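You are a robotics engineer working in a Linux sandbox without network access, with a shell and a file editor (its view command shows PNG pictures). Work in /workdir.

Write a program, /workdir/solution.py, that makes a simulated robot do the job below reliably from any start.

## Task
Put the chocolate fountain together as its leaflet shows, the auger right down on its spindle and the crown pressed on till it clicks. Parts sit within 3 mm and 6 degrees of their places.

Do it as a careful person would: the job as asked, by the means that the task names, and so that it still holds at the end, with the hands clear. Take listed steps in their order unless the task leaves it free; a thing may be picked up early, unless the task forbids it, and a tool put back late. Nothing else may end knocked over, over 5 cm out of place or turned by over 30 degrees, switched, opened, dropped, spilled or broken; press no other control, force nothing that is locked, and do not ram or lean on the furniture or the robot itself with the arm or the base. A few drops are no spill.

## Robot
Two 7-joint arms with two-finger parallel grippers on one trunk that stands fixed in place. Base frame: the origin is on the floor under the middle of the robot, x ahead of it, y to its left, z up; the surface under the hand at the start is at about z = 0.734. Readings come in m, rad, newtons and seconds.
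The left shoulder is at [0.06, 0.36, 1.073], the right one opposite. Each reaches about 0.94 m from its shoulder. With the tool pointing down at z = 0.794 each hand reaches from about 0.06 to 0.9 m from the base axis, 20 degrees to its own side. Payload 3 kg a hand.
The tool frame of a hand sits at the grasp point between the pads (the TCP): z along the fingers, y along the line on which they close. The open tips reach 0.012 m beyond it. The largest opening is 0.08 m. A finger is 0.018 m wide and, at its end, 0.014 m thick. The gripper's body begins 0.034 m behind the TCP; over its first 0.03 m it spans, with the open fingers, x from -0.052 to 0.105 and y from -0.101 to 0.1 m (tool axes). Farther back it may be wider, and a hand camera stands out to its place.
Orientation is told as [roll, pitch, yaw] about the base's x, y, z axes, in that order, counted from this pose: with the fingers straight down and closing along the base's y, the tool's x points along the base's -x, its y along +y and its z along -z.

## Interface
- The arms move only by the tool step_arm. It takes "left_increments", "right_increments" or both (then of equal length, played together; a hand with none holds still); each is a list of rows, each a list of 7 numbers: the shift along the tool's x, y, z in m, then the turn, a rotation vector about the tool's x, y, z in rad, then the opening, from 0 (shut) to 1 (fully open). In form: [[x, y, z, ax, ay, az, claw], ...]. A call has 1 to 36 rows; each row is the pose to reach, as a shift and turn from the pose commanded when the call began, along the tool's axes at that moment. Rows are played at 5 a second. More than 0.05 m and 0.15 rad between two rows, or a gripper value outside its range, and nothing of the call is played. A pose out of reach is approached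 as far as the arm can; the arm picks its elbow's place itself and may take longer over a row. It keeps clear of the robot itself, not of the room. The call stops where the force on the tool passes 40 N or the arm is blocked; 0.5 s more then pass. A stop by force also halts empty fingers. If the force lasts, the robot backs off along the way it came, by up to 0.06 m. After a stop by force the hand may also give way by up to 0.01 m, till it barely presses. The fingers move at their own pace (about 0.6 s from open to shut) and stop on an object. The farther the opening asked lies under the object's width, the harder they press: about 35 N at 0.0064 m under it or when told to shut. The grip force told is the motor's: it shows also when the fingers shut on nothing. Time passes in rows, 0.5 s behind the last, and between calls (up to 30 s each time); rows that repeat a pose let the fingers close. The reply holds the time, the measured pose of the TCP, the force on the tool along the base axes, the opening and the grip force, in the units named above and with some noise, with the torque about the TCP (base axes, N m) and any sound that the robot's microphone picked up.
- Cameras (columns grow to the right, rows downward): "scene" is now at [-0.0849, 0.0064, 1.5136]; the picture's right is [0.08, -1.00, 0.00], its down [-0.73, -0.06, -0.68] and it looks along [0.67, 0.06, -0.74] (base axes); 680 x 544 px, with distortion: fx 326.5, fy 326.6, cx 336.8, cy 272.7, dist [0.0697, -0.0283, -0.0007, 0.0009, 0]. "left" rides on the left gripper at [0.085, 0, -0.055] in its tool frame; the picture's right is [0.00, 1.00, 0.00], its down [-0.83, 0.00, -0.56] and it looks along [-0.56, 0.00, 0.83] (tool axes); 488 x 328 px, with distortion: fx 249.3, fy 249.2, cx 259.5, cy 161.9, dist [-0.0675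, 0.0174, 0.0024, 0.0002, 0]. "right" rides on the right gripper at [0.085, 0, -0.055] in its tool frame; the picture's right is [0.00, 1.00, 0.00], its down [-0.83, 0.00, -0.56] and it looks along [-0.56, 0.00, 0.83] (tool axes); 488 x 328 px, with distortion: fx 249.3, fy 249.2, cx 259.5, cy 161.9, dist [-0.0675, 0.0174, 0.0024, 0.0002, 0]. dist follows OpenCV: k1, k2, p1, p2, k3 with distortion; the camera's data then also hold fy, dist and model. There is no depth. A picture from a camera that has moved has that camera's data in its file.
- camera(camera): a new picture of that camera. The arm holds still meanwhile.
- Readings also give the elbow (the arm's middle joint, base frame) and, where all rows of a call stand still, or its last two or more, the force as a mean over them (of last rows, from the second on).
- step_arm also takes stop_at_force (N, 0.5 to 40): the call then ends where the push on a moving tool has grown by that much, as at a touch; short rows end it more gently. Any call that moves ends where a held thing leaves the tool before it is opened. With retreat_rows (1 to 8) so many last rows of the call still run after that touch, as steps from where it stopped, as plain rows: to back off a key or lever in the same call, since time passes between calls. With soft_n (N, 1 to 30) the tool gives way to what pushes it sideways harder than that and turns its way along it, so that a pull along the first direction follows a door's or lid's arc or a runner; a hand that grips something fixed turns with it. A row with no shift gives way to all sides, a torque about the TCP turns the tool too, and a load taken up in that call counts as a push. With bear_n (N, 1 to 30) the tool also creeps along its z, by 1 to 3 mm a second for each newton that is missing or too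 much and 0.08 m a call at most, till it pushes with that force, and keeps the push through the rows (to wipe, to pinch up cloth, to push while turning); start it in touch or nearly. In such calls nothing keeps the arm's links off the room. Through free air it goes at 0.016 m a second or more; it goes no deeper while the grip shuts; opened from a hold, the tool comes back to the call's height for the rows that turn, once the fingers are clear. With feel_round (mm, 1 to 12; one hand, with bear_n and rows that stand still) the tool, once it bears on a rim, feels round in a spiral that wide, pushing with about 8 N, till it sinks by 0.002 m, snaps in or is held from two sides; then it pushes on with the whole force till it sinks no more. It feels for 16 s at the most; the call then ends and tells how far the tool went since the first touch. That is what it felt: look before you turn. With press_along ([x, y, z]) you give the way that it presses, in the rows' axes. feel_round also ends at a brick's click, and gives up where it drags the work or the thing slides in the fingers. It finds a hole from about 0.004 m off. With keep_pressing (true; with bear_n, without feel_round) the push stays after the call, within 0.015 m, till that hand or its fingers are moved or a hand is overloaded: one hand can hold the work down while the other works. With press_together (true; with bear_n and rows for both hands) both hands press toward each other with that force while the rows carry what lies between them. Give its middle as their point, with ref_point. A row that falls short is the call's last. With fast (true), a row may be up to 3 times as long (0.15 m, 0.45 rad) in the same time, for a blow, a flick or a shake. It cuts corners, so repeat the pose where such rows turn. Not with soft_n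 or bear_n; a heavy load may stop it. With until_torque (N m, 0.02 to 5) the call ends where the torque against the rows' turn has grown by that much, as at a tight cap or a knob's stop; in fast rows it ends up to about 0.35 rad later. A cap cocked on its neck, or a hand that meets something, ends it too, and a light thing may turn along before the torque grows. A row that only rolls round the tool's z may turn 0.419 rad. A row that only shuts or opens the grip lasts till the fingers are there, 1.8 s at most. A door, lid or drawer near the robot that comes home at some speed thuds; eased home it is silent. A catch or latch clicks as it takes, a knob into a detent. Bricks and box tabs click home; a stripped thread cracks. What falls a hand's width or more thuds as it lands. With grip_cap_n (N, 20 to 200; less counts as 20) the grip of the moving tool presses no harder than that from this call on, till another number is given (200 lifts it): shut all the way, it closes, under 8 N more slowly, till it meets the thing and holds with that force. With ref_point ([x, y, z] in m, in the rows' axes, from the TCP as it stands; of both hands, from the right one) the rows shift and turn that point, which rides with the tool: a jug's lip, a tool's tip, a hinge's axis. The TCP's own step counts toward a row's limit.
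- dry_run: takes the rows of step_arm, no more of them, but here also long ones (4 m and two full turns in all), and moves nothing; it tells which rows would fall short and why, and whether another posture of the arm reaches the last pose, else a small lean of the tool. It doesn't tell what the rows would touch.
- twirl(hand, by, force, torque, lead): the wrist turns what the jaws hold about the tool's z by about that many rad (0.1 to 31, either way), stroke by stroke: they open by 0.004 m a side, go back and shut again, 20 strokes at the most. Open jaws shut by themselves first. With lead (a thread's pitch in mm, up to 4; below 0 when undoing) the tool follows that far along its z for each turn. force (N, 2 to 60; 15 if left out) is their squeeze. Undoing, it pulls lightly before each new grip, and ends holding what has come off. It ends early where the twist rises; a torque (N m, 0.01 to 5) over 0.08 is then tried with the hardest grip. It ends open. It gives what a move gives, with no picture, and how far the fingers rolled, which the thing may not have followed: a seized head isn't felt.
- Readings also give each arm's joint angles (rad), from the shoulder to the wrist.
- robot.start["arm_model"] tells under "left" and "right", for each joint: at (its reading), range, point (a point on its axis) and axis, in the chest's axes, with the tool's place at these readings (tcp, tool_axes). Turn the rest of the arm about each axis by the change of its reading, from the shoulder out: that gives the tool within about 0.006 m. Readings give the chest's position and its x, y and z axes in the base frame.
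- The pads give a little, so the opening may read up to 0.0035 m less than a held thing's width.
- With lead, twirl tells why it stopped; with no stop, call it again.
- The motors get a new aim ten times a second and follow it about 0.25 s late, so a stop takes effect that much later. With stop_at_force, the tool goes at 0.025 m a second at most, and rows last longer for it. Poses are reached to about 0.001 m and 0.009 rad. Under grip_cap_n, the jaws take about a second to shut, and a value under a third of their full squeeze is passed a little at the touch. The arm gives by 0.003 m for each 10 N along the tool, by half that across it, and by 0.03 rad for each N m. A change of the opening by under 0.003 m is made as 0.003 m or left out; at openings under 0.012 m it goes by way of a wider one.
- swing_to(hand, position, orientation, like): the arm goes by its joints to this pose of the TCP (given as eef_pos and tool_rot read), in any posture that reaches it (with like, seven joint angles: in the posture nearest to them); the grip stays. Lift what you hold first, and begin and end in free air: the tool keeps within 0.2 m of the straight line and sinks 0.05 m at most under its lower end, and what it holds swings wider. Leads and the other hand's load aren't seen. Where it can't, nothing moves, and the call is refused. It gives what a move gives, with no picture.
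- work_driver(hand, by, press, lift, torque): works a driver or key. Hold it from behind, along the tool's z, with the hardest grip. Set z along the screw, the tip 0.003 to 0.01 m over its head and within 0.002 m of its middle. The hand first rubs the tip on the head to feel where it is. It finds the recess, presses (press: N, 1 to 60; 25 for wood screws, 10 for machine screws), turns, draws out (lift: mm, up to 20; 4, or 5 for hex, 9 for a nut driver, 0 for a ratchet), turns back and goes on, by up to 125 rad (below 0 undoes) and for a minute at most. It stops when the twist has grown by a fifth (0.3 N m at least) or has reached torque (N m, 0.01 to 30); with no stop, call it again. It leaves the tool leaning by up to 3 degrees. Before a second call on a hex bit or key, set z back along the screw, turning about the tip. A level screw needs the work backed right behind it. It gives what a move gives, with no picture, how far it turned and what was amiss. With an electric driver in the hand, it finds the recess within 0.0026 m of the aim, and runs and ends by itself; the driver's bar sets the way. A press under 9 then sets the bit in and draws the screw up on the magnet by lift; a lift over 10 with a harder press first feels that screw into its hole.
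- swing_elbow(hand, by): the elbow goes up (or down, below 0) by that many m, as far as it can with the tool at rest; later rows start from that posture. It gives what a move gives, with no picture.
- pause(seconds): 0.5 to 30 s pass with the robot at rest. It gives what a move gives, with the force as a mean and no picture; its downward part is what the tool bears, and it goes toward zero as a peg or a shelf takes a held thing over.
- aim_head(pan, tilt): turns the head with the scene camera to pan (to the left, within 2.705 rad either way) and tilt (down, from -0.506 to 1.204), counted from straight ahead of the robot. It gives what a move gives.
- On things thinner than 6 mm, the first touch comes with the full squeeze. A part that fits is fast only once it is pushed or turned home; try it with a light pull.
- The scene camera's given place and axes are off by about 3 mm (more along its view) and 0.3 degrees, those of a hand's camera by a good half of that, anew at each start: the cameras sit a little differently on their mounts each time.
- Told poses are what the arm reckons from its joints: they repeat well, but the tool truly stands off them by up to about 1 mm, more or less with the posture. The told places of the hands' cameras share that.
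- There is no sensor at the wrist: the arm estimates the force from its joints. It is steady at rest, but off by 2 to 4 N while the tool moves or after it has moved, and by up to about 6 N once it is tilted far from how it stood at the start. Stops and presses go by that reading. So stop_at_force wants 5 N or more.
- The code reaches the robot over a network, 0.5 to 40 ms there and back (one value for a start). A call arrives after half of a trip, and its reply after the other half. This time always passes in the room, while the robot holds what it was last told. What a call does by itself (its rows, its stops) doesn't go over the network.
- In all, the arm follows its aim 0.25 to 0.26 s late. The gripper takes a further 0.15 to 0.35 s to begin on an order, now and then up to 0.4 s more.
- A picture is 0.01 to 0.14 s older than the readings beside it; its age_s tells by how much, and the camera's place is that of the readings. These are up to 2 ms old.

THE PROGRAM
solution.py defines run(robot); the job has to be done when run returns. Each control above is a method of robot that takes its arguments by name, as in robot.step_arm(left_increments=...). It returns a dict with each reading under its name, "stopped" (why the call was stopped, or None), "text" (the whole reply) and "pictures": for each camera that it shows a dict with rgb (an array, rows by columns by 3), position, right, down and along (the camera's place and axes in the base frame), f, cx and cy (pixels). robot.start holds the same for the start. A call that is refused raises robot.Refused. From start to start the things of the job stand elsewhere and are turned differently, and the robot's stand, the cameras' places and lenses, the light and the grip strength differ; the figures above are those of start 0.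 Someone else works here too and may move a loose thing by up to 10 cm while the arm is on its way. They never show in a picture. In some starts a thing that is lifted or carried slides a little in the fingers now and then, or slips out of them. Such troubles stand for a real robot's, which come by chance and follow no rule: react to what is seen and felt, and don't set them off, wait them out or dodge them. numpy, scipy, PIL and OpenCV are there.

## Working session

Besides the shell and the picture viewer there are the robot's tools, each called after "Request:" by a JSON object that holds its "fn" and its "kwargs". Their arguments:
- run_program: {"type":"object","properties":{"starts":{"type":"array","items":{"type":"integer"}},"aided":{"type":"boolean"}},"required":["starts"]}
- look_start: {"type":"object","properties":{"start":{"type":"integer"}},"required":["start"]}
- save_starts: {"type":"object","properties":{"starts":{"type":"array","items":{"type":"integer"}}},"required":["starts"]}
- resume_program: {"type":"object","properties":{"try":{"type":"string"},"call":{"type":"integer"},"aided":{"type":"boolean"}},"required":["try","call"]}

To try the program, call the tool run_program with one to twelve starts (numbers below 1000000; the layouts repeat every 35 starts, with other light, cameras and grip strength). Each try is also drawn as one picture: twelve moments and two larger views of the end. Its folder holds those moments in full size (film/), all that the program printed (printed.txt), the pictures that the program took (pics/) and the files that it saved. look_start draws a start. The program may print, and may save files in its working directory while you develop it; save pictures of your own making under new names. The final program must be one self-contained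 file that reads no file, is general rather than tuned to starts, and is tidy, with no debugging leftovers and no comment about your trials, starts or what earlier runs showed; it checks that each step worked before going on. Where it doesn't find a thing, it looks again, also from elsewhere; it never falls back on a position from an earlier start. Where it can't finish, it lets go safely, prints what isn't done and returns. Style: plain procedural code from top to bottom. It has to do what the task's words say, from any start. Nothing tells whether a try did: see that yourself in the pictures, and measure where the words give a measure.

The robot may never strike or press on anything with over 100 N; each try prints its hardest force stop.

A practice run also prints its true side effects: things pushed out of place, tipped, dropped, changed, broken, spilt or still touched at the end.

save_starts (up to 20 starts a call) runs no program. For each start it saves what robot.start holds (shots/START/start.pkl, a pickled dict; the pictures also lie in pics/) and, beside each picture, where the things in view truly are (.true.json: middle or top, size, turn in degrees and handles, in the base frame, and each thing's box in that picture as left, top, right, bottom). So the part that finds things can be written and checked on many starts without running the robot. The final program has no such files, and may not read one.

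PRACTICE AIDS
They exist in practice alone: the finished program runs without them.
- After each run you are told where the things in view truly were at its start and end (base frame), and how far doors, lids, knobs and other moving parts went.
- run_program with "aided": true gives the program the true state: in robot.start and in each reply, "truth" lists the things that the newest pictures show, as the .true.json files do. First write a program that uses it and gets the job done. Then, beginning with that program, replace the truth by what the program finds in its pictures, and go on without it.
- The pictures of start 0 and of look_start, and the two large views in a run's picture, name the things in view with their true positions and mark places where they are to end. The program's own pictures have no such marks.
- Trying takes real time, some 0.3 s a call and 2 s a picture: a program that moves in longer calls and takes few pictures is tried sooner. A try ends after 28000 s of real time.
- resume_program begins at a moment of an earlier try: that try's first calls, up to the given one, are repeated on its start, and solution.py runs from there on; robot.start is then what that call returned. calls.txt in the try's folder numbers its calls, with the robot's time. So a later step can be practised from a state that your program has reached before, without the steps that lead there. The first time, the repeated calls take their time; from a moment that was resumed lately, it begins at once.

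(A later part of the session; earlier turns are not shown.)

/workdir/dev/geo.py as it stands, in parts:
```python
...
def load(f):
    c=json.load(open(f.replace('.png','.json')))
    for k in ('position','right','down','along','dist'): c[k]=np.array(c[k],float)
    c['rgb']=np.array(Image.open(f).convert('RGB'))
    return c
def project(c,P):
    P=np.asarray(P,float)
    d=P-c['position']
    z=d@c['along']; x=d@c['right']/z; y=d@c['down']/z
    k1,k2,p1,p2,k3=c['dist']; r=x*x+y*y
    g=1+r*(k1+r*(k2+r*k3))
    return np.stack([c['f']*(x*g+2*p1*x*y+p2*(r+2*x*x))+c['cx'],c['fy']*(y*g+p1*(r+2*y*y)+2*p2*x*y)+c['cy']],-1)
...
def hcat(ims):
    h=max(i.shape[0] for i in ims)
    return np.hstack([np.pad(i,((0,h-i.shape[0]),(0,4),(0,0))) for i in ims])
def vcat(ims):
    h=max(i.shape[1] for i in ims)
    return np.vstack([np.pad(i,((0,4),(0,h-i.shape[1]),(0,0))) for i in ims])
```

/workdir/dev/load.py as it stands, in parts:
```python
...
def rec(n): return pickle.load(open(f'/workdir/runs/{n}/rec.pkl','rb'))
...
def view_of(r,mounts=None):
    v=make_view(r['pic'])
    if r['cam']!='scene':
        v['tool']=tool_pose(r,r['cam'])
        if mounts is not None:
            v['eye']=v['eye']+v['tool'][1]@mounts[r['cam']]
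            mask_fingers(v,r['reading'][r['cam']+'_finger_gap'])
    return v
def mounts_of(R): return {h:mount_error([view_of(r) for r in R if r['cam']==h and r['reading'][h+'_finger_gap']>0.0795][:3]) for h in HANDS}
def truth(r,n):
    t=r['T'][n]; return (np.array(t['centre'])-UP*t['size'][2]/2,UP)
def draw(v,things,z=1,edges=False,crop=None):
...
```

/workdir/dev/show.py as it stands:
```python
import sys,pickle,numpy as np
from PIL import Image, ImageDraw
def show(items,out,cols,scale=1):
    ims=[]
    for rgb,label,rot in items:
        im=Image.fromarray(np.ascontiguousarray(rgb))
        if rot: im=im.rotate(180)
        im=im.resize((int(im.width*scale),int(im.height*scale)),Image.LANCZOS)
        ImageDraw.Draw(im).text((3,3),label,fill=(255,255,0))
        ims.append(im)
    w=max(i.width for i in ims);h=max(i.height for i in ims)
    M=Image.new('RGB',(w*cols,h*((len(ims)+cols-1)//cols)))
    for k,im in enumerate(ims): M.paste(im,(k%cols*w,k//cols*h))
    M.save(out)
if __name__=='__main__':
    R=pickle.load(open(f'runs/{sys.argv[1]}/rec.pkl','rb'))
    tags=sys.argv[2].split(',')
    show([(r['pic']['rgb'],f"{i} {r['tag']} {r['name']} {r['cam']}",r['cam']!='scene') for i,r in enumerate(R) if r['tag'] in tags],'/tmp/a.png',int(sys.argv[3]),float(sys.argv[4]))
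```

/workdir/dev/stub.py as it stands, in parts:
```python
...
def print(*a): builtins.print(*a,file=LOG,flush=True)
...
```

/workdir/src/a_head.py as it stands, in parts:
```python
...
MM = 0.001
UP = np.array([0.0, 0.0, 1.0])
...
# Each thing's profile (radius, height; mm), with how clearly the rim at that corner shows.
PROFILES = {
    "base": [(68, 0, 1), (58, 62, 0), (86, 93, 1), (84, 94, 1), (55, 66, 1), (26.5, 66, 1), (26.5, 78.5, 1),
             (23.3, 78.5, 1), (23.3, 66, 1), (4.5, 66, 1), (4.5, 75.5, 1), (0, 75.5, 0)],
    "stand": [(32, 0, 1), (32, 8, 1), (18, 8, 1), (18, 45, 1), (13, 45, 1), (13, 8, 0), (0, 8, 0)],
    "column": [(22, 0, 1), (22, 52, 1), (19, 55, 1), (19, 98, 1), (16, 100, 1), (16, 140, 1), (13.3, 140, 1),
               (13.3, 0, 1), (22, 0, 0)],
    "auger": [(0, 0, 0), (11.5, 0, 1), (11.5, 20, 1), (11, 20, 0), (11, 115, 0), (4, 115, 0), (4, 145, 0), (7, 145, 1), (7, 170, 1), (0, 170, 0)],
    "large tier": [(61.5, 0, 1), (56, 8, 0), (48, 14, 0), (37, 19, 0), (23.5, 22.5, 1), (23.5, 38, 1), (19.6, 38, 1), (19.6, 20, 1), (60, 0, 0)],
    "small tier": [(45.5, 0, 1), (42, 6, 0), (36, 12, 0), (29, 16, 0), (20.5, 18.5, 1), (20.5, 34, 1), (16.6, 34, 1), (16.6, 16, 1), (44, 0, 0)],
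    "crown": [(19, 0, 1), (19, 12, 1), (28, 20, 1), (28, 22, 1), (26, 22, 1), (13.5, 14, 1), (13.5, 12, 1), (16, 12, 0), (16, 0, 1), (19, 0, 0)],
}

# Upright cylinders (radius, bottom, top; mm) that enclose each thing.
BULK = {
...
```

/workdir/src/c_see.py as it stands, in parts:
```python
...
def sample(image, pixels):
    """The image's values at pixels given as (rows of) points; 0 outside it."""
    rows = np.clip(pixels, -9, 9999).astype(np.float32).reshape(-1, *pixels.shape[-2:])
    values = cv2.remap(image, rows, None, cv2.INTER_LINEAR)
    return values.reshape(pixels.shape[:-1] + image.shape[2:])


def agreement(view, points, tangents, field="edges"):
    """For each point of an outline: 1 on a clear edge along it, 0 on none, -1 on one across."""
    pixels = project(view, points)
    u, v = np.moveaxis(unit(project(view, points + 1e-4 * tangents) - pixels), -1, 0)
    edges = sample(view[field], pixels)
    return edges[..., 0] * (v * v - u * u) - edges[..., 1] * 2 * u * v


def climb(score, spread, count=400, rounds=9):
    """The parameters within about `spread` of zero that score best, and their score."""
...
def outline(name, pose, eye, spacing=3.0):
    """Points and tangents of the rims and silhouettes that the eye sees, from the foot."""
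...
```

View /tmp/a.png

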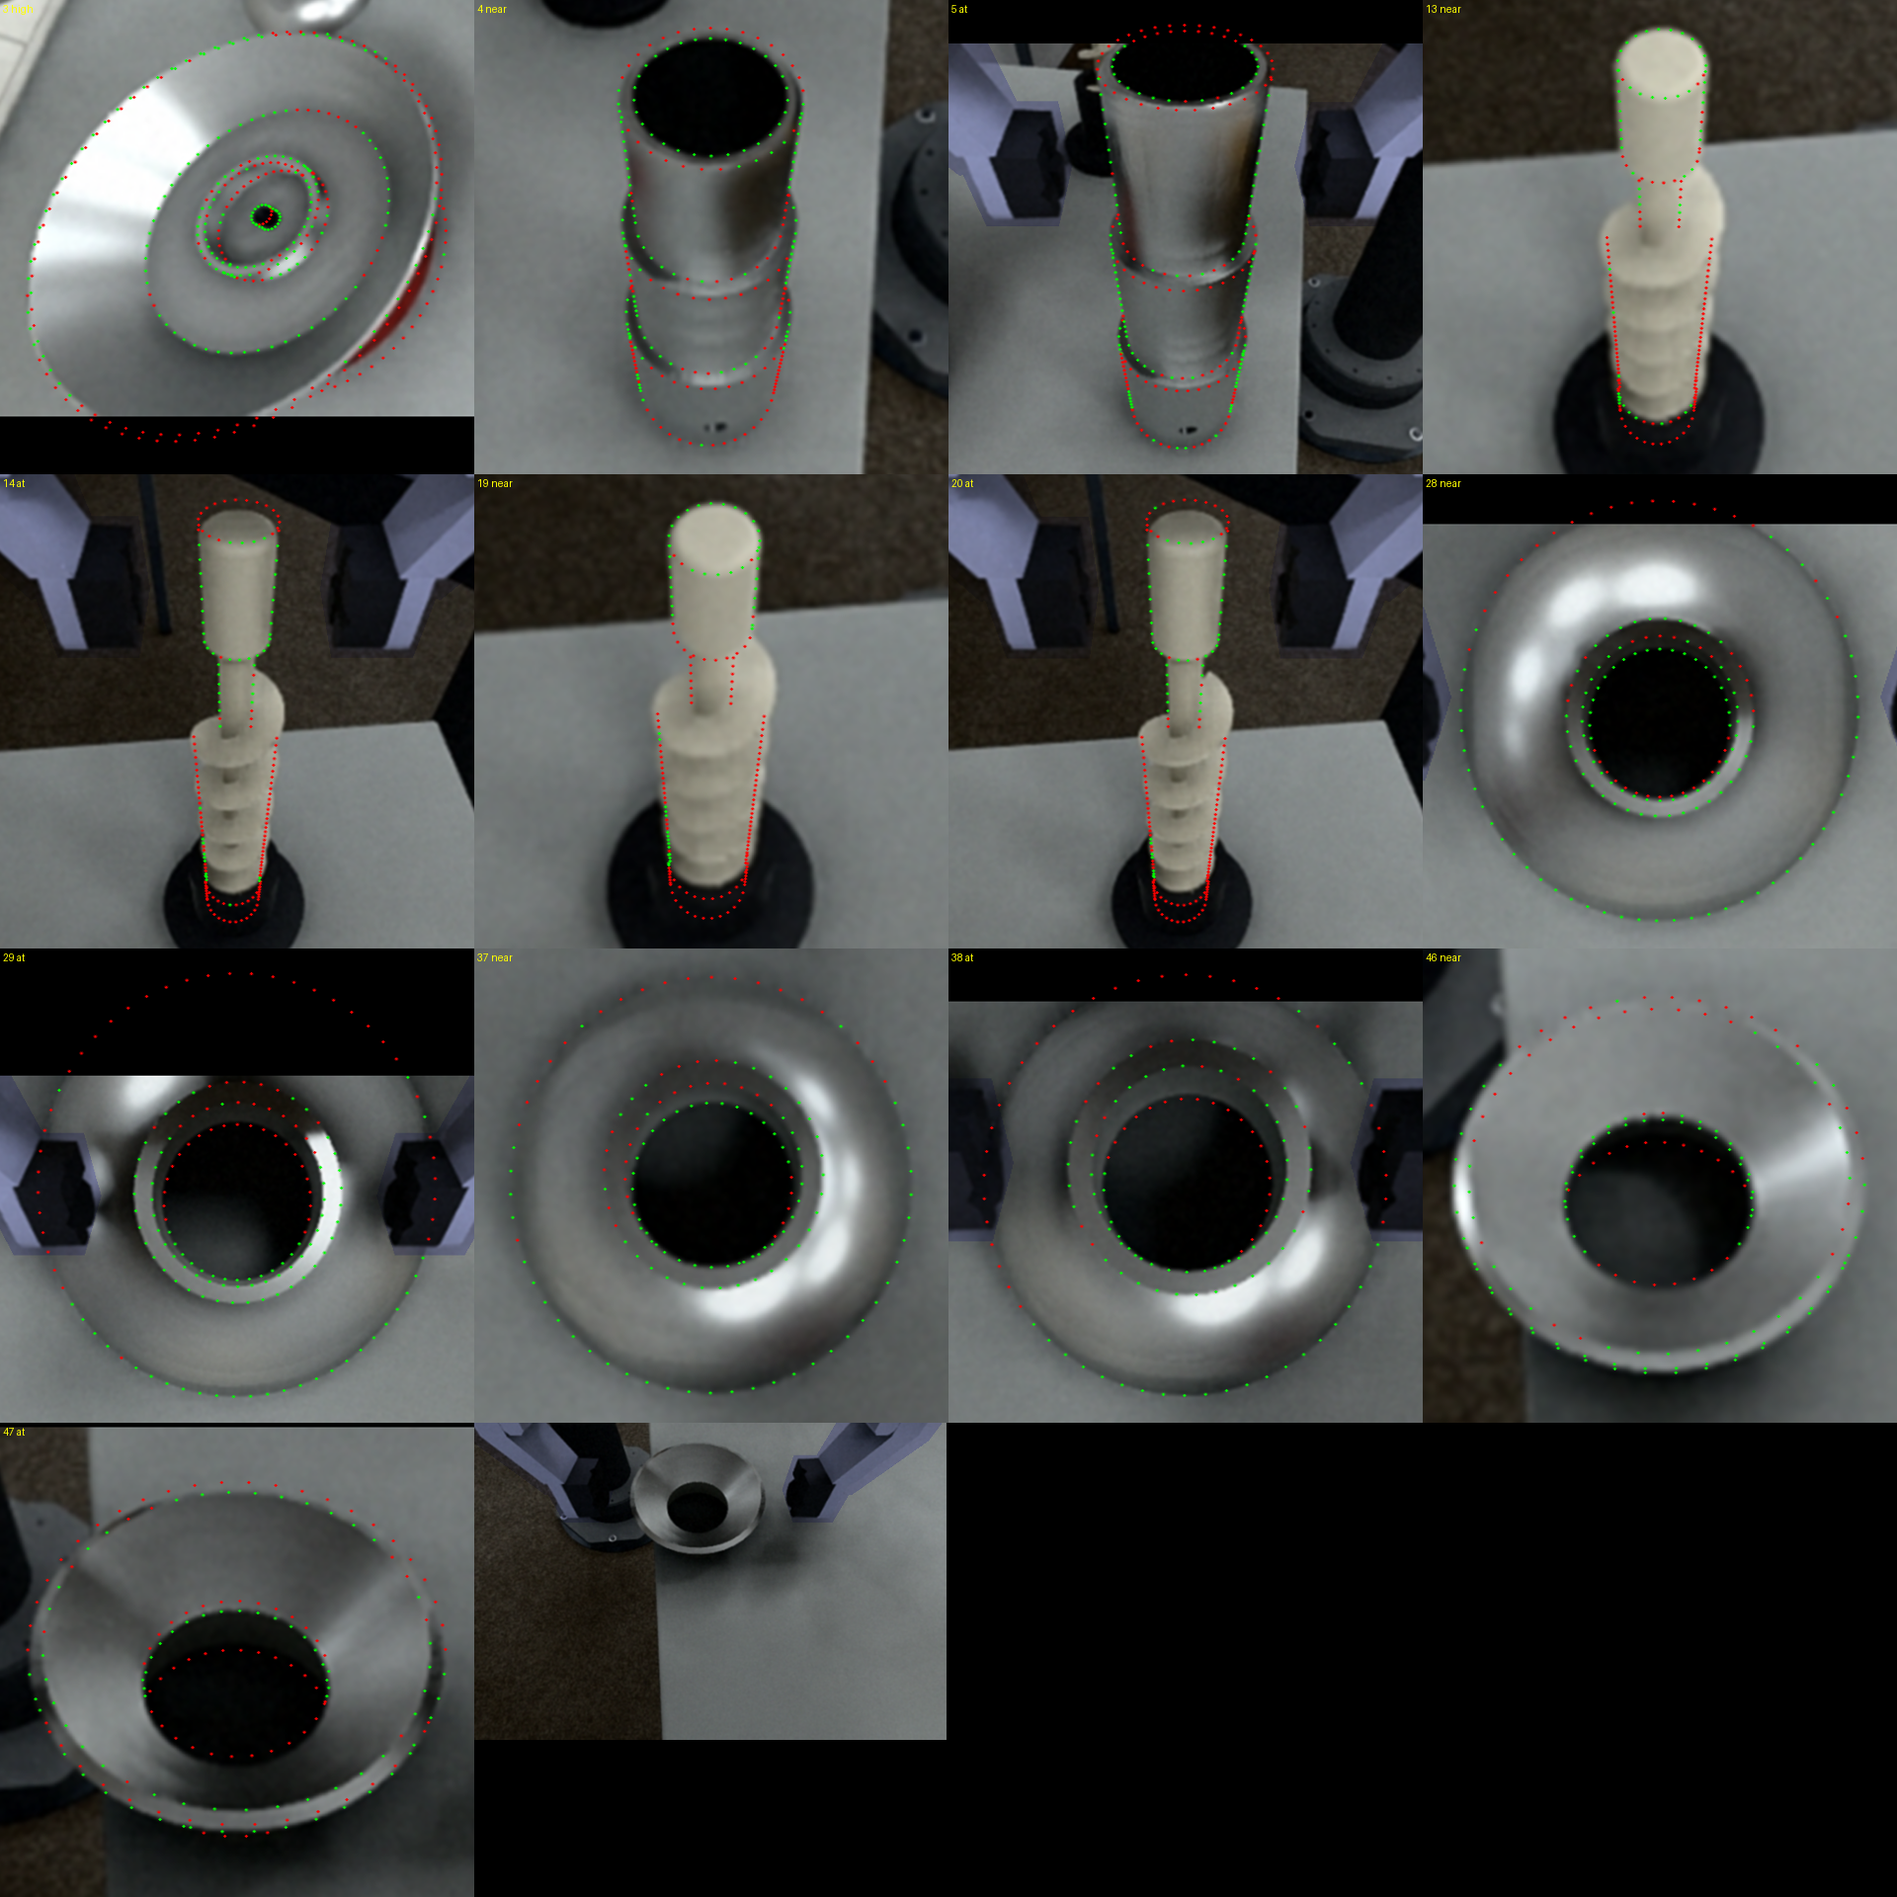

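```bash
cd /workdir && cat > dev/v2.py <<'EOF'
from load import *
runs=sorted(os.path.basename(os.path.dirname(f)) for f in glob.glob('runs/00[89]*/rec.pkl'))
G={n:np.meshgrid(np.arange(0,np.max(PROFILES[n],0)[0]+5,.4 if n!='base' else .6),np.arange(-4,np.max(PROFILES[n],0)[1]+5,.4 if n not in('base','column','auger') else .6)) for n in PROFILES}
acc={n:[0,0] for n in PROFILES}
ang=np.linspace(0,2*np.pi,24,endpoint=False)
for rn in runs:
    R=rec(rn); M=mounts_of(R)
    for i,r in enumerate(R):
        names=[]
        if r['tag'] in ('near','at','over','hover') and r['T'][r['name']]['tilt']==0 and r['name'] in r['fresh']: names=[r['name']]
        if r['name']=='column' and r['tag'] in('high','over','hover','check'): names+=['base']
        if r['name']=='auger' and r['tag'] in('near','high'): names+=['base']
        if r['name'] in('crown','small tier') and r['tag'] in('near','at'): names+=['stand','base']
        if not names: continue
        v=view_of(r,M)
        for n in names:
            if n not in r['T']: continue
            pose=truth(r,n); P,T,W=outline(n,pose,v['eye']); W=W*sample(v['free'],project(v,pose[0]+P))
            if W.sum()<20: continue
            d=np.zeros(3)
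            if n not in('auger','base','stand'): d,s=climb(lambda d: agreement(v,pose[0]+d[:,None]+P,T)@W/W.sum()-.02*(d**2).sum(1)/MM**2,[1*MM]*3,160,5)
            rr,zz=G[n]; a=ang+np.random.rand()
            o=np.stack([np.cos(a),np.sin(a),0*a],1)
            Q=(pose[0]+d+(rr.reshape(-1,1,1)*o+zz.reshape(-1,1,1)*UP)*MM)
            f=sample(v['free'],project(v,Q))
            acc[n][0]+=(agreement(v,Q,np.cross(o,UP))*f).sum(1).reshape(rr.shape); acc[n][1]+=f.sum(1).reshape(rr.shape)
pickle.dump((G,acc),open('/tmp/tomo.pkl','wb'))
EOF
cat > dev/v3.py <<'EOF'
from load import *
from geo import hcat,vcat
from PIL import Image
from scipy.ndimage import maximum_filter
G,acc=pickle.load(open('/tmp/tomo.pkl','rb')); ims={}
for n in PROFILES:
    a=acc[n][0]/(acc[n][1]+5); rr,zz=G[n]; st=rr[0,1]; sz=zz[1,0]-zz[0,0]; k=9
    im=cv2.applyColorMap((np.clip(a/.6,0,1)**.7*255).astype(np.uint8),cv2.COLORMAP_INFERNO)[...,::-1]
    im=np.ascontiguousarray(cv2.warpAffine(np.ascontiguousarray(im),np.array([[k*st,0,0],[0,k*sz,0]]),(int(a.shape[1]*st*k),int(a.shape[0]*sz*k)),flags=cv2.INTER_CUBIC))
    for r,z,_ in PROFILES[n]: cv2.circle(im,(int(r*k),int((z+4)*k)),2,(0,255,0),-1)
    ims[n]=im[::-1]
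    pk=(a==maximum_filter(a,5))&(a>.15); print(n,[(round(x,1),round(y,1),round(z,2)) for x,y,z in zip(rr[pk].tolist(),zz[pk].tolist(),a[pk].tolist())])
Image.fromarray(hcat([vcat([ims['base'],ims['stand']]),ims['column'],ims['auger'],vcat([ims['large tier'],ims['small tier'],ims['crown']])])).save('/tmp/a.png')
EOF
time python3 dev/v2.py; python3 dev/v3.py
```

```text
base [(56.4, 65.0, 0.35), (31.8, 69.8, 0.16), (24.0, 78.2, 0.21), (85.8, 95.6, 0.31), (84.0, 98.0, 0.29)]
stand [(36.0, -0.0, 0.24), (32.4, 1.2, 0.31), (31.6, 8.4, 0.3), (18.4, 8.8, 0.16), (12.8, 45.2, 0.46), (18.0, 45.2, 0.43)]
column [(22.0, -0.4, 0.17), (22.0, 54.2, 0.25), (19.2, 55.4, 0.2), (16.0, 99.8, 0.22), (19.2, 99.8, 0.26), (13.2, 140.0, 0.63), (15.2, 140.0, 0.36)]
auger [(12.4, 33.8, 0.2), (12.4, 42.8, 0.16), (6.4, 169.4, 0.31)]
large tier [(23.6, -4.0, 0.3), (31.6, -4.0, 0.23), (56.4, -4.0, 0.17), (66.4, -4.0, 0.19), (23.2, -1.2, 0.31), (62.0, -1.2, 0.59), (64.8, 0.8, 0.19), (54.4, 1.2, 0.15), (48.4, 1.6, 0.19), (29.6, 2.0, 0.2), (29.2, 3.2, 0.2), (30.8, 3.2, 0.21), (53.2, 4.4, 0.16), (28.8, 4.8, 0.2), (31.2, 4.8, 0.21), (28.4, 6.0, 0.2), (52.8, 6.0, 0.15), (52.4, 7.2, 0.16), (28.0, 7.6, 0.2), (47.2, 7.6, 0.21), (27.6, 9.2, 0.2), (55.6, 9.2, 0.34), (51.2, 11.2, 0.16), (46.0, 11.6, 0.2), (54.4, 12.4, 0.33), (45.2, 14.4, 0.21), (44.8, 16.0, 0.21), (49.6, 16.4, 0.17), (30.0, 17.2, 0.28), (49.2, 17.6, 0.17), (56.8, 17.6, 0.24), (20.4, 18.4, 0.52), (29.6, 18.4, 0.29), (44.0, 18.8, 0.2), (56.4, 18.8, 0.24), (29.2, 19.6, 0.29), (20.0, 20.4, 0.59), (43.6, 20.4, 0.21), (28.8, 21.2, 0.29), (43.2, 22.0, 0.21), (28.4, 22.4, 0.29), (47.6, 22.4, 0.16), (19.6, 22.8, 0.64), (21.2, 23.6, 0.27), (28.0, 23.6, 0.29), (52.0, 24.4, 0.34), (19.2, 24.8, 0.6), (54.8, 24.8, 0.22), (42.4, 25.2, 0.21), (51.6, 25.6, 0.34),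 (28.8, 26.0, 0.31), (42.0, 26.8, 0.21), (28.4, 27.6, 0.32), (50.8, 27.6, 0.34), (25.2, 28.0, 0.27), (54.0, 28.4, 0.21), (50.4, 28.8, 0.34), (28.0, 29.6, 0.32), (50.0, 30.0, 0.34), (24.8, 30.8, 0.32), (41.2, 30.8, 0.21), (27.6, 31.2, 0.33), (20.4, 31.6, 0.36), (40.8, 32.0, 0.21), (27.2, 32.8, 0.33), (52.4, 34.4, 0.19), (46.0, 35.6, 0.23), (43.2, 36.0, 0.16), (52.0, 36.0, 0.19), (45.6, 36.8, 0.23), (47.6, 36.8, 0.31), (19.6, 37.6, 0.6), (23.6, 38.0, 0.57), (47.2, 38.0, 0.31), (26.4, 38.8, 0.32), (39.2, 38.8, 0.2), (44.8, 38.8, 0.24), (51.2, 38.8, 0.18), (19.2, 39.2, 0.61), (23.2, 39.6, 0.52), (38.8, 40.0, 0.2), (44.4, 40.0, 0.23), (41.2, 40.4, 0.16), (50.8, 40.4, 0.17), (26.0, 40.8, 0.32), (44.0, 41.2, 0.23), (22.8, 41.6, 0.44), (25.6, 42.0, 0.32), (38.0, 42.8, 0.2), (40.4, 42.8, 0.16)]
small tier [(29.2, -4.0, 0.19), (42.4, -3.6, 0.22), (46.4, -3.6, 0.51), (49.6, -3.2, 0.22), (34.0, -2.4, 0.23), (46.0, -2.0, 0.55), (28.4, -1.6, 0.18), (28.0, -0.4, 0.18), (45.6, -0.4, 0.56), (27.6, 0.8, 0.18), (21.6, 1.2, 0.26), (27.2, 2.4, 0.18), (48.4, 2.4, 0.2), (44.8, 2.8, 0.48), (44.4, 4.8, 0.44), (21.6, 8.0, 0.2), (43.6, 8.4, 0.37), (40.4, 8.8, 0.25), (32.4, 9.2, 0.22), (32.0, 10.4, 0.22), (28.8, 11.2, 0.22), (28.4, 12.4, 0.22), (39.6, 13.2, 0.28), (28.0, 13.6, 0.22), (39.2, 14.4, 0.28), (27.6, 14.8, 0.22), (42.0, 16.0, 0.27), (16.8, 18.0, 0.64), (41.6, 18.0, 0.26), (16.4, 19.6, 0.67), (21.2, 19.6, 0.23), (25.6, 20.0, 0.22), (41.2, 20.0, 0.25), (30.8, 20.8, 0.19), (40.8, 22.0, 0.24), (35.6, 22.4, 0.21), (33.2, 23.2, 0.16), (35.2, 23.6, 0.2), (40.4, 24.0, 0.24), (30.4, 24.4, 0.18), (30.0, 25.6, 0.19), (40.0, 25.6, 0.24), (39.6, 27.2, 0.24), (24.8, 27.6, 0.18), (36.8, 28.0, 0.23), (36.4, 29.2, 0.23), (39.2, 29.2, 0.23), (41.2, 29.6, 0.19), (38.8, 30.4, 0.23), (36.0, 31.2, 0.23), (38.4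, 32.0, 0.23), (40.8, 32.0, 0.19), (20.8, 33.2, 0.58), (38.0, 33.2, 0.23), (28.8, 33.6, 0.19), (40.4, 34.0, 0.18), (16.4, 34.4, 0.58), (20.4, 34.4, 0.61), (28.4, 34.8, 0.19), (37.6, 34.8, 0.23), (30.4, 35.6, 0.21), (32.8, 35.6, 0.18), (40.0, 36.4, 0.17), (35.2, 36.8, 0.22), (29.2, 38.8, 0.21), (32.8, 38.8, 0.18), (34.8, 38.8, 0.23)]
crown [(18.0, -0.8, 0.19), (16.0, 2.4, 0.17), (12.4, 8.0, 0.18), (13.6, 12.0, 0.51), (28.0, 20.8, 0.41), (26.0, 22.0, 0.46)]
real	1m4.935s
user	1m6.489s
sys	0m3.989s
```

View /tmp/a.png

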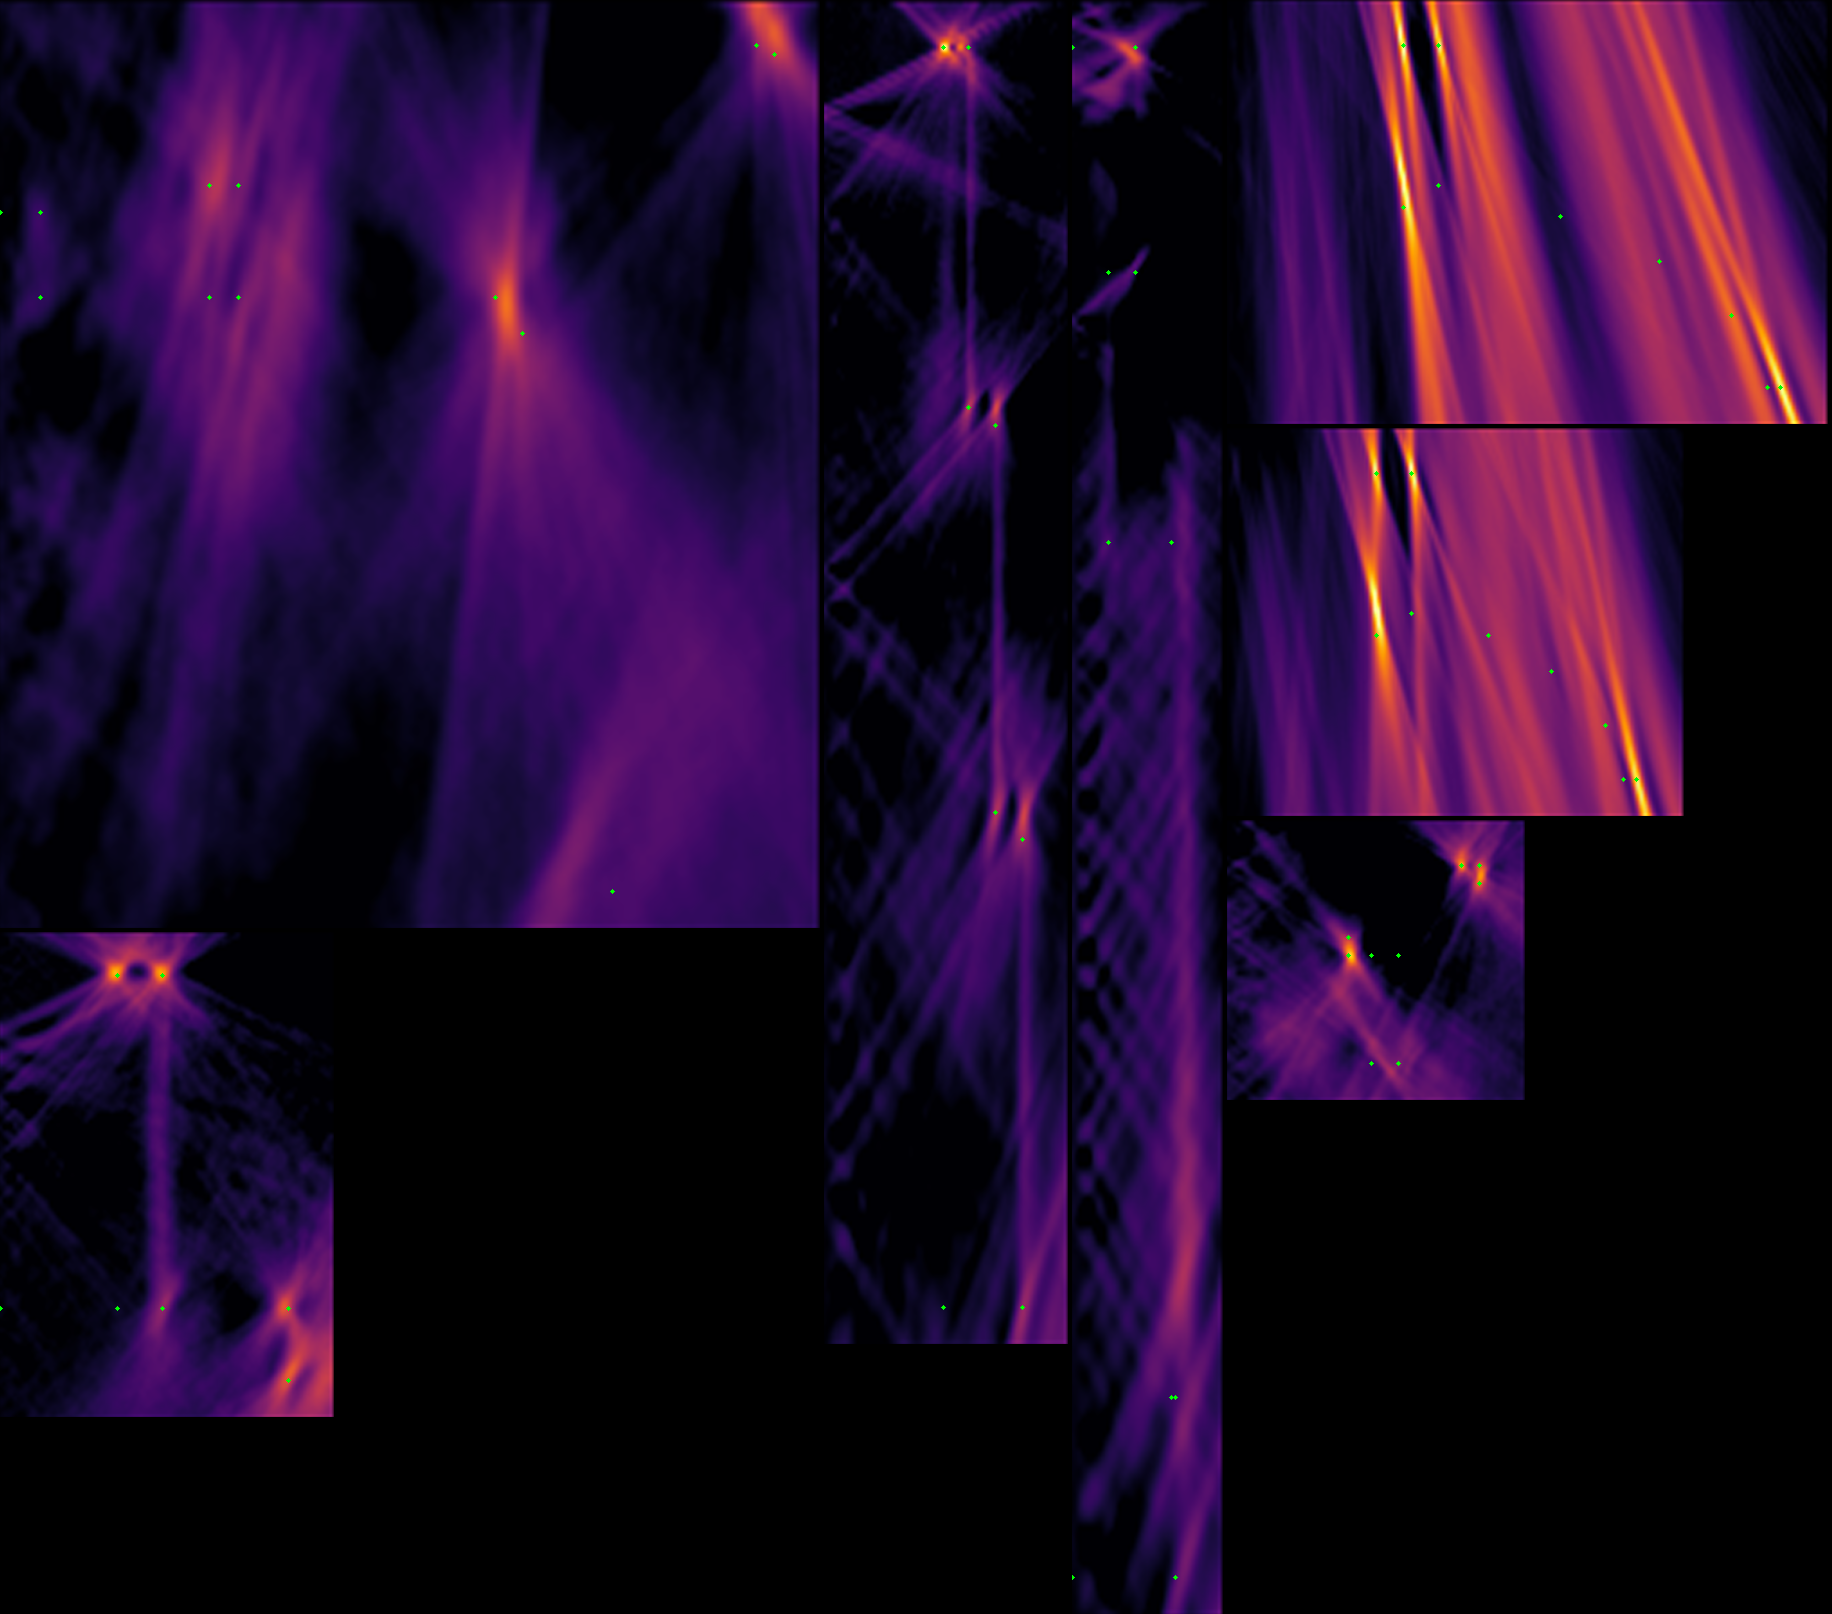

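```bash
cd /workdir && python3 - <<'EOF'
import re
s=open('src/a_head.py').read()
a=s.index('PROFILES = {'); b=s.index('# Upright cylinders')
s=s[:a]+'''PROFILES = {
    "base": [(62, 0, 1), (63, 8, 0), (61, 50, 0), (56, 62, 0), (86, 96, 1), (84, 98, 1), (56, 66, 1), (27, 66, 1), (26.5, 78, 1),
             (23.6, 78, 1), (23, 66, 1), (4.5, 66, 1), (4.5, 75.5, 1), (0, 75.5, 0)],
    "stand": [(32, 0, 1), (32, 8, 1), (18, 8, 0), (18, 45, 1), (12.8, 45, 1), (12.8, 8, 0), (0, 8, 0)],
    "column": [(22, 0, 1), (22, 55, 1), (19, 55, 1), (19, 100, 1), (16, 100, 1), (16, 139, 0), (15.3, 140, 1), (13.1, 140, 2),
               (13.1, 0, 1), (22, 0, 0)],
    "auger": [(0, 0, 0), (11.5, 0, 1), (11.5, 20, 1), (11.7, 20, 0), (11.7, 115, 0), (4, 115, 0), (4, 145, 0), (7, 146, 1), (7, 168.5, 0), (6.3, 169.7, 1), (0, 170, 0)],
    "large tier": [(61.6, 0, 1), (56, 8, 0), (48, 14, 0), (37, 19, 0), (23.6, 23.5, 0), (23.6, 38, 1), (19.6, 38, 1), (19.6, 22, 1), (60, 0, 0)],
    "small tier": [(45.5, 0, 1), (42, 6, 0), (36, 12, 0), (29, 16, 0), (20.6, 19.5, 0), (20.6, 34, 1), (16.6, 34, 1), (16.6, 18, 1), (44, 0, 0)],
    "crown": [(19, 0, 1), (19, 12, 0), (28, 20.5, 1), (26, 22, 1), (13.5, 12.3, 1), (16, 12, 0), (16, 0, 1), (19, 0, 0)],
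}

'''+s[b:]
open('src/a_head.py','w').write(s)
EOF
cat > dev/v1.py <<'EOF'
from load import *
items=[]
for rn in ('009_start7','009_start4'):
  R=rec(rn); M=mounts_of(R)
  for i,r in enumerate(R):
    k=(r['tag'],r['name'])
    ns={('hover','column'):['column'],('over','column'):['column','base'],('hover','auger'):['auger'],('checkhigh','crown'):['base','large tier','small tier','crown'],('high','auger'):['base'],('hover','crown'):['crown']}.get(k)
    if ns:
        v=view_of(r,M)
        items.append((draw(v,[(n,truth(r,n)) for n in ns],crop=480),f"{i} {r['tag']}",1))
show(items,'/tmp/a.png',4,1)
EOF
time python3 dev/v1.py
```

```text
real	0m5.786s
user	0m5.725s
sys	0m0.715s
```

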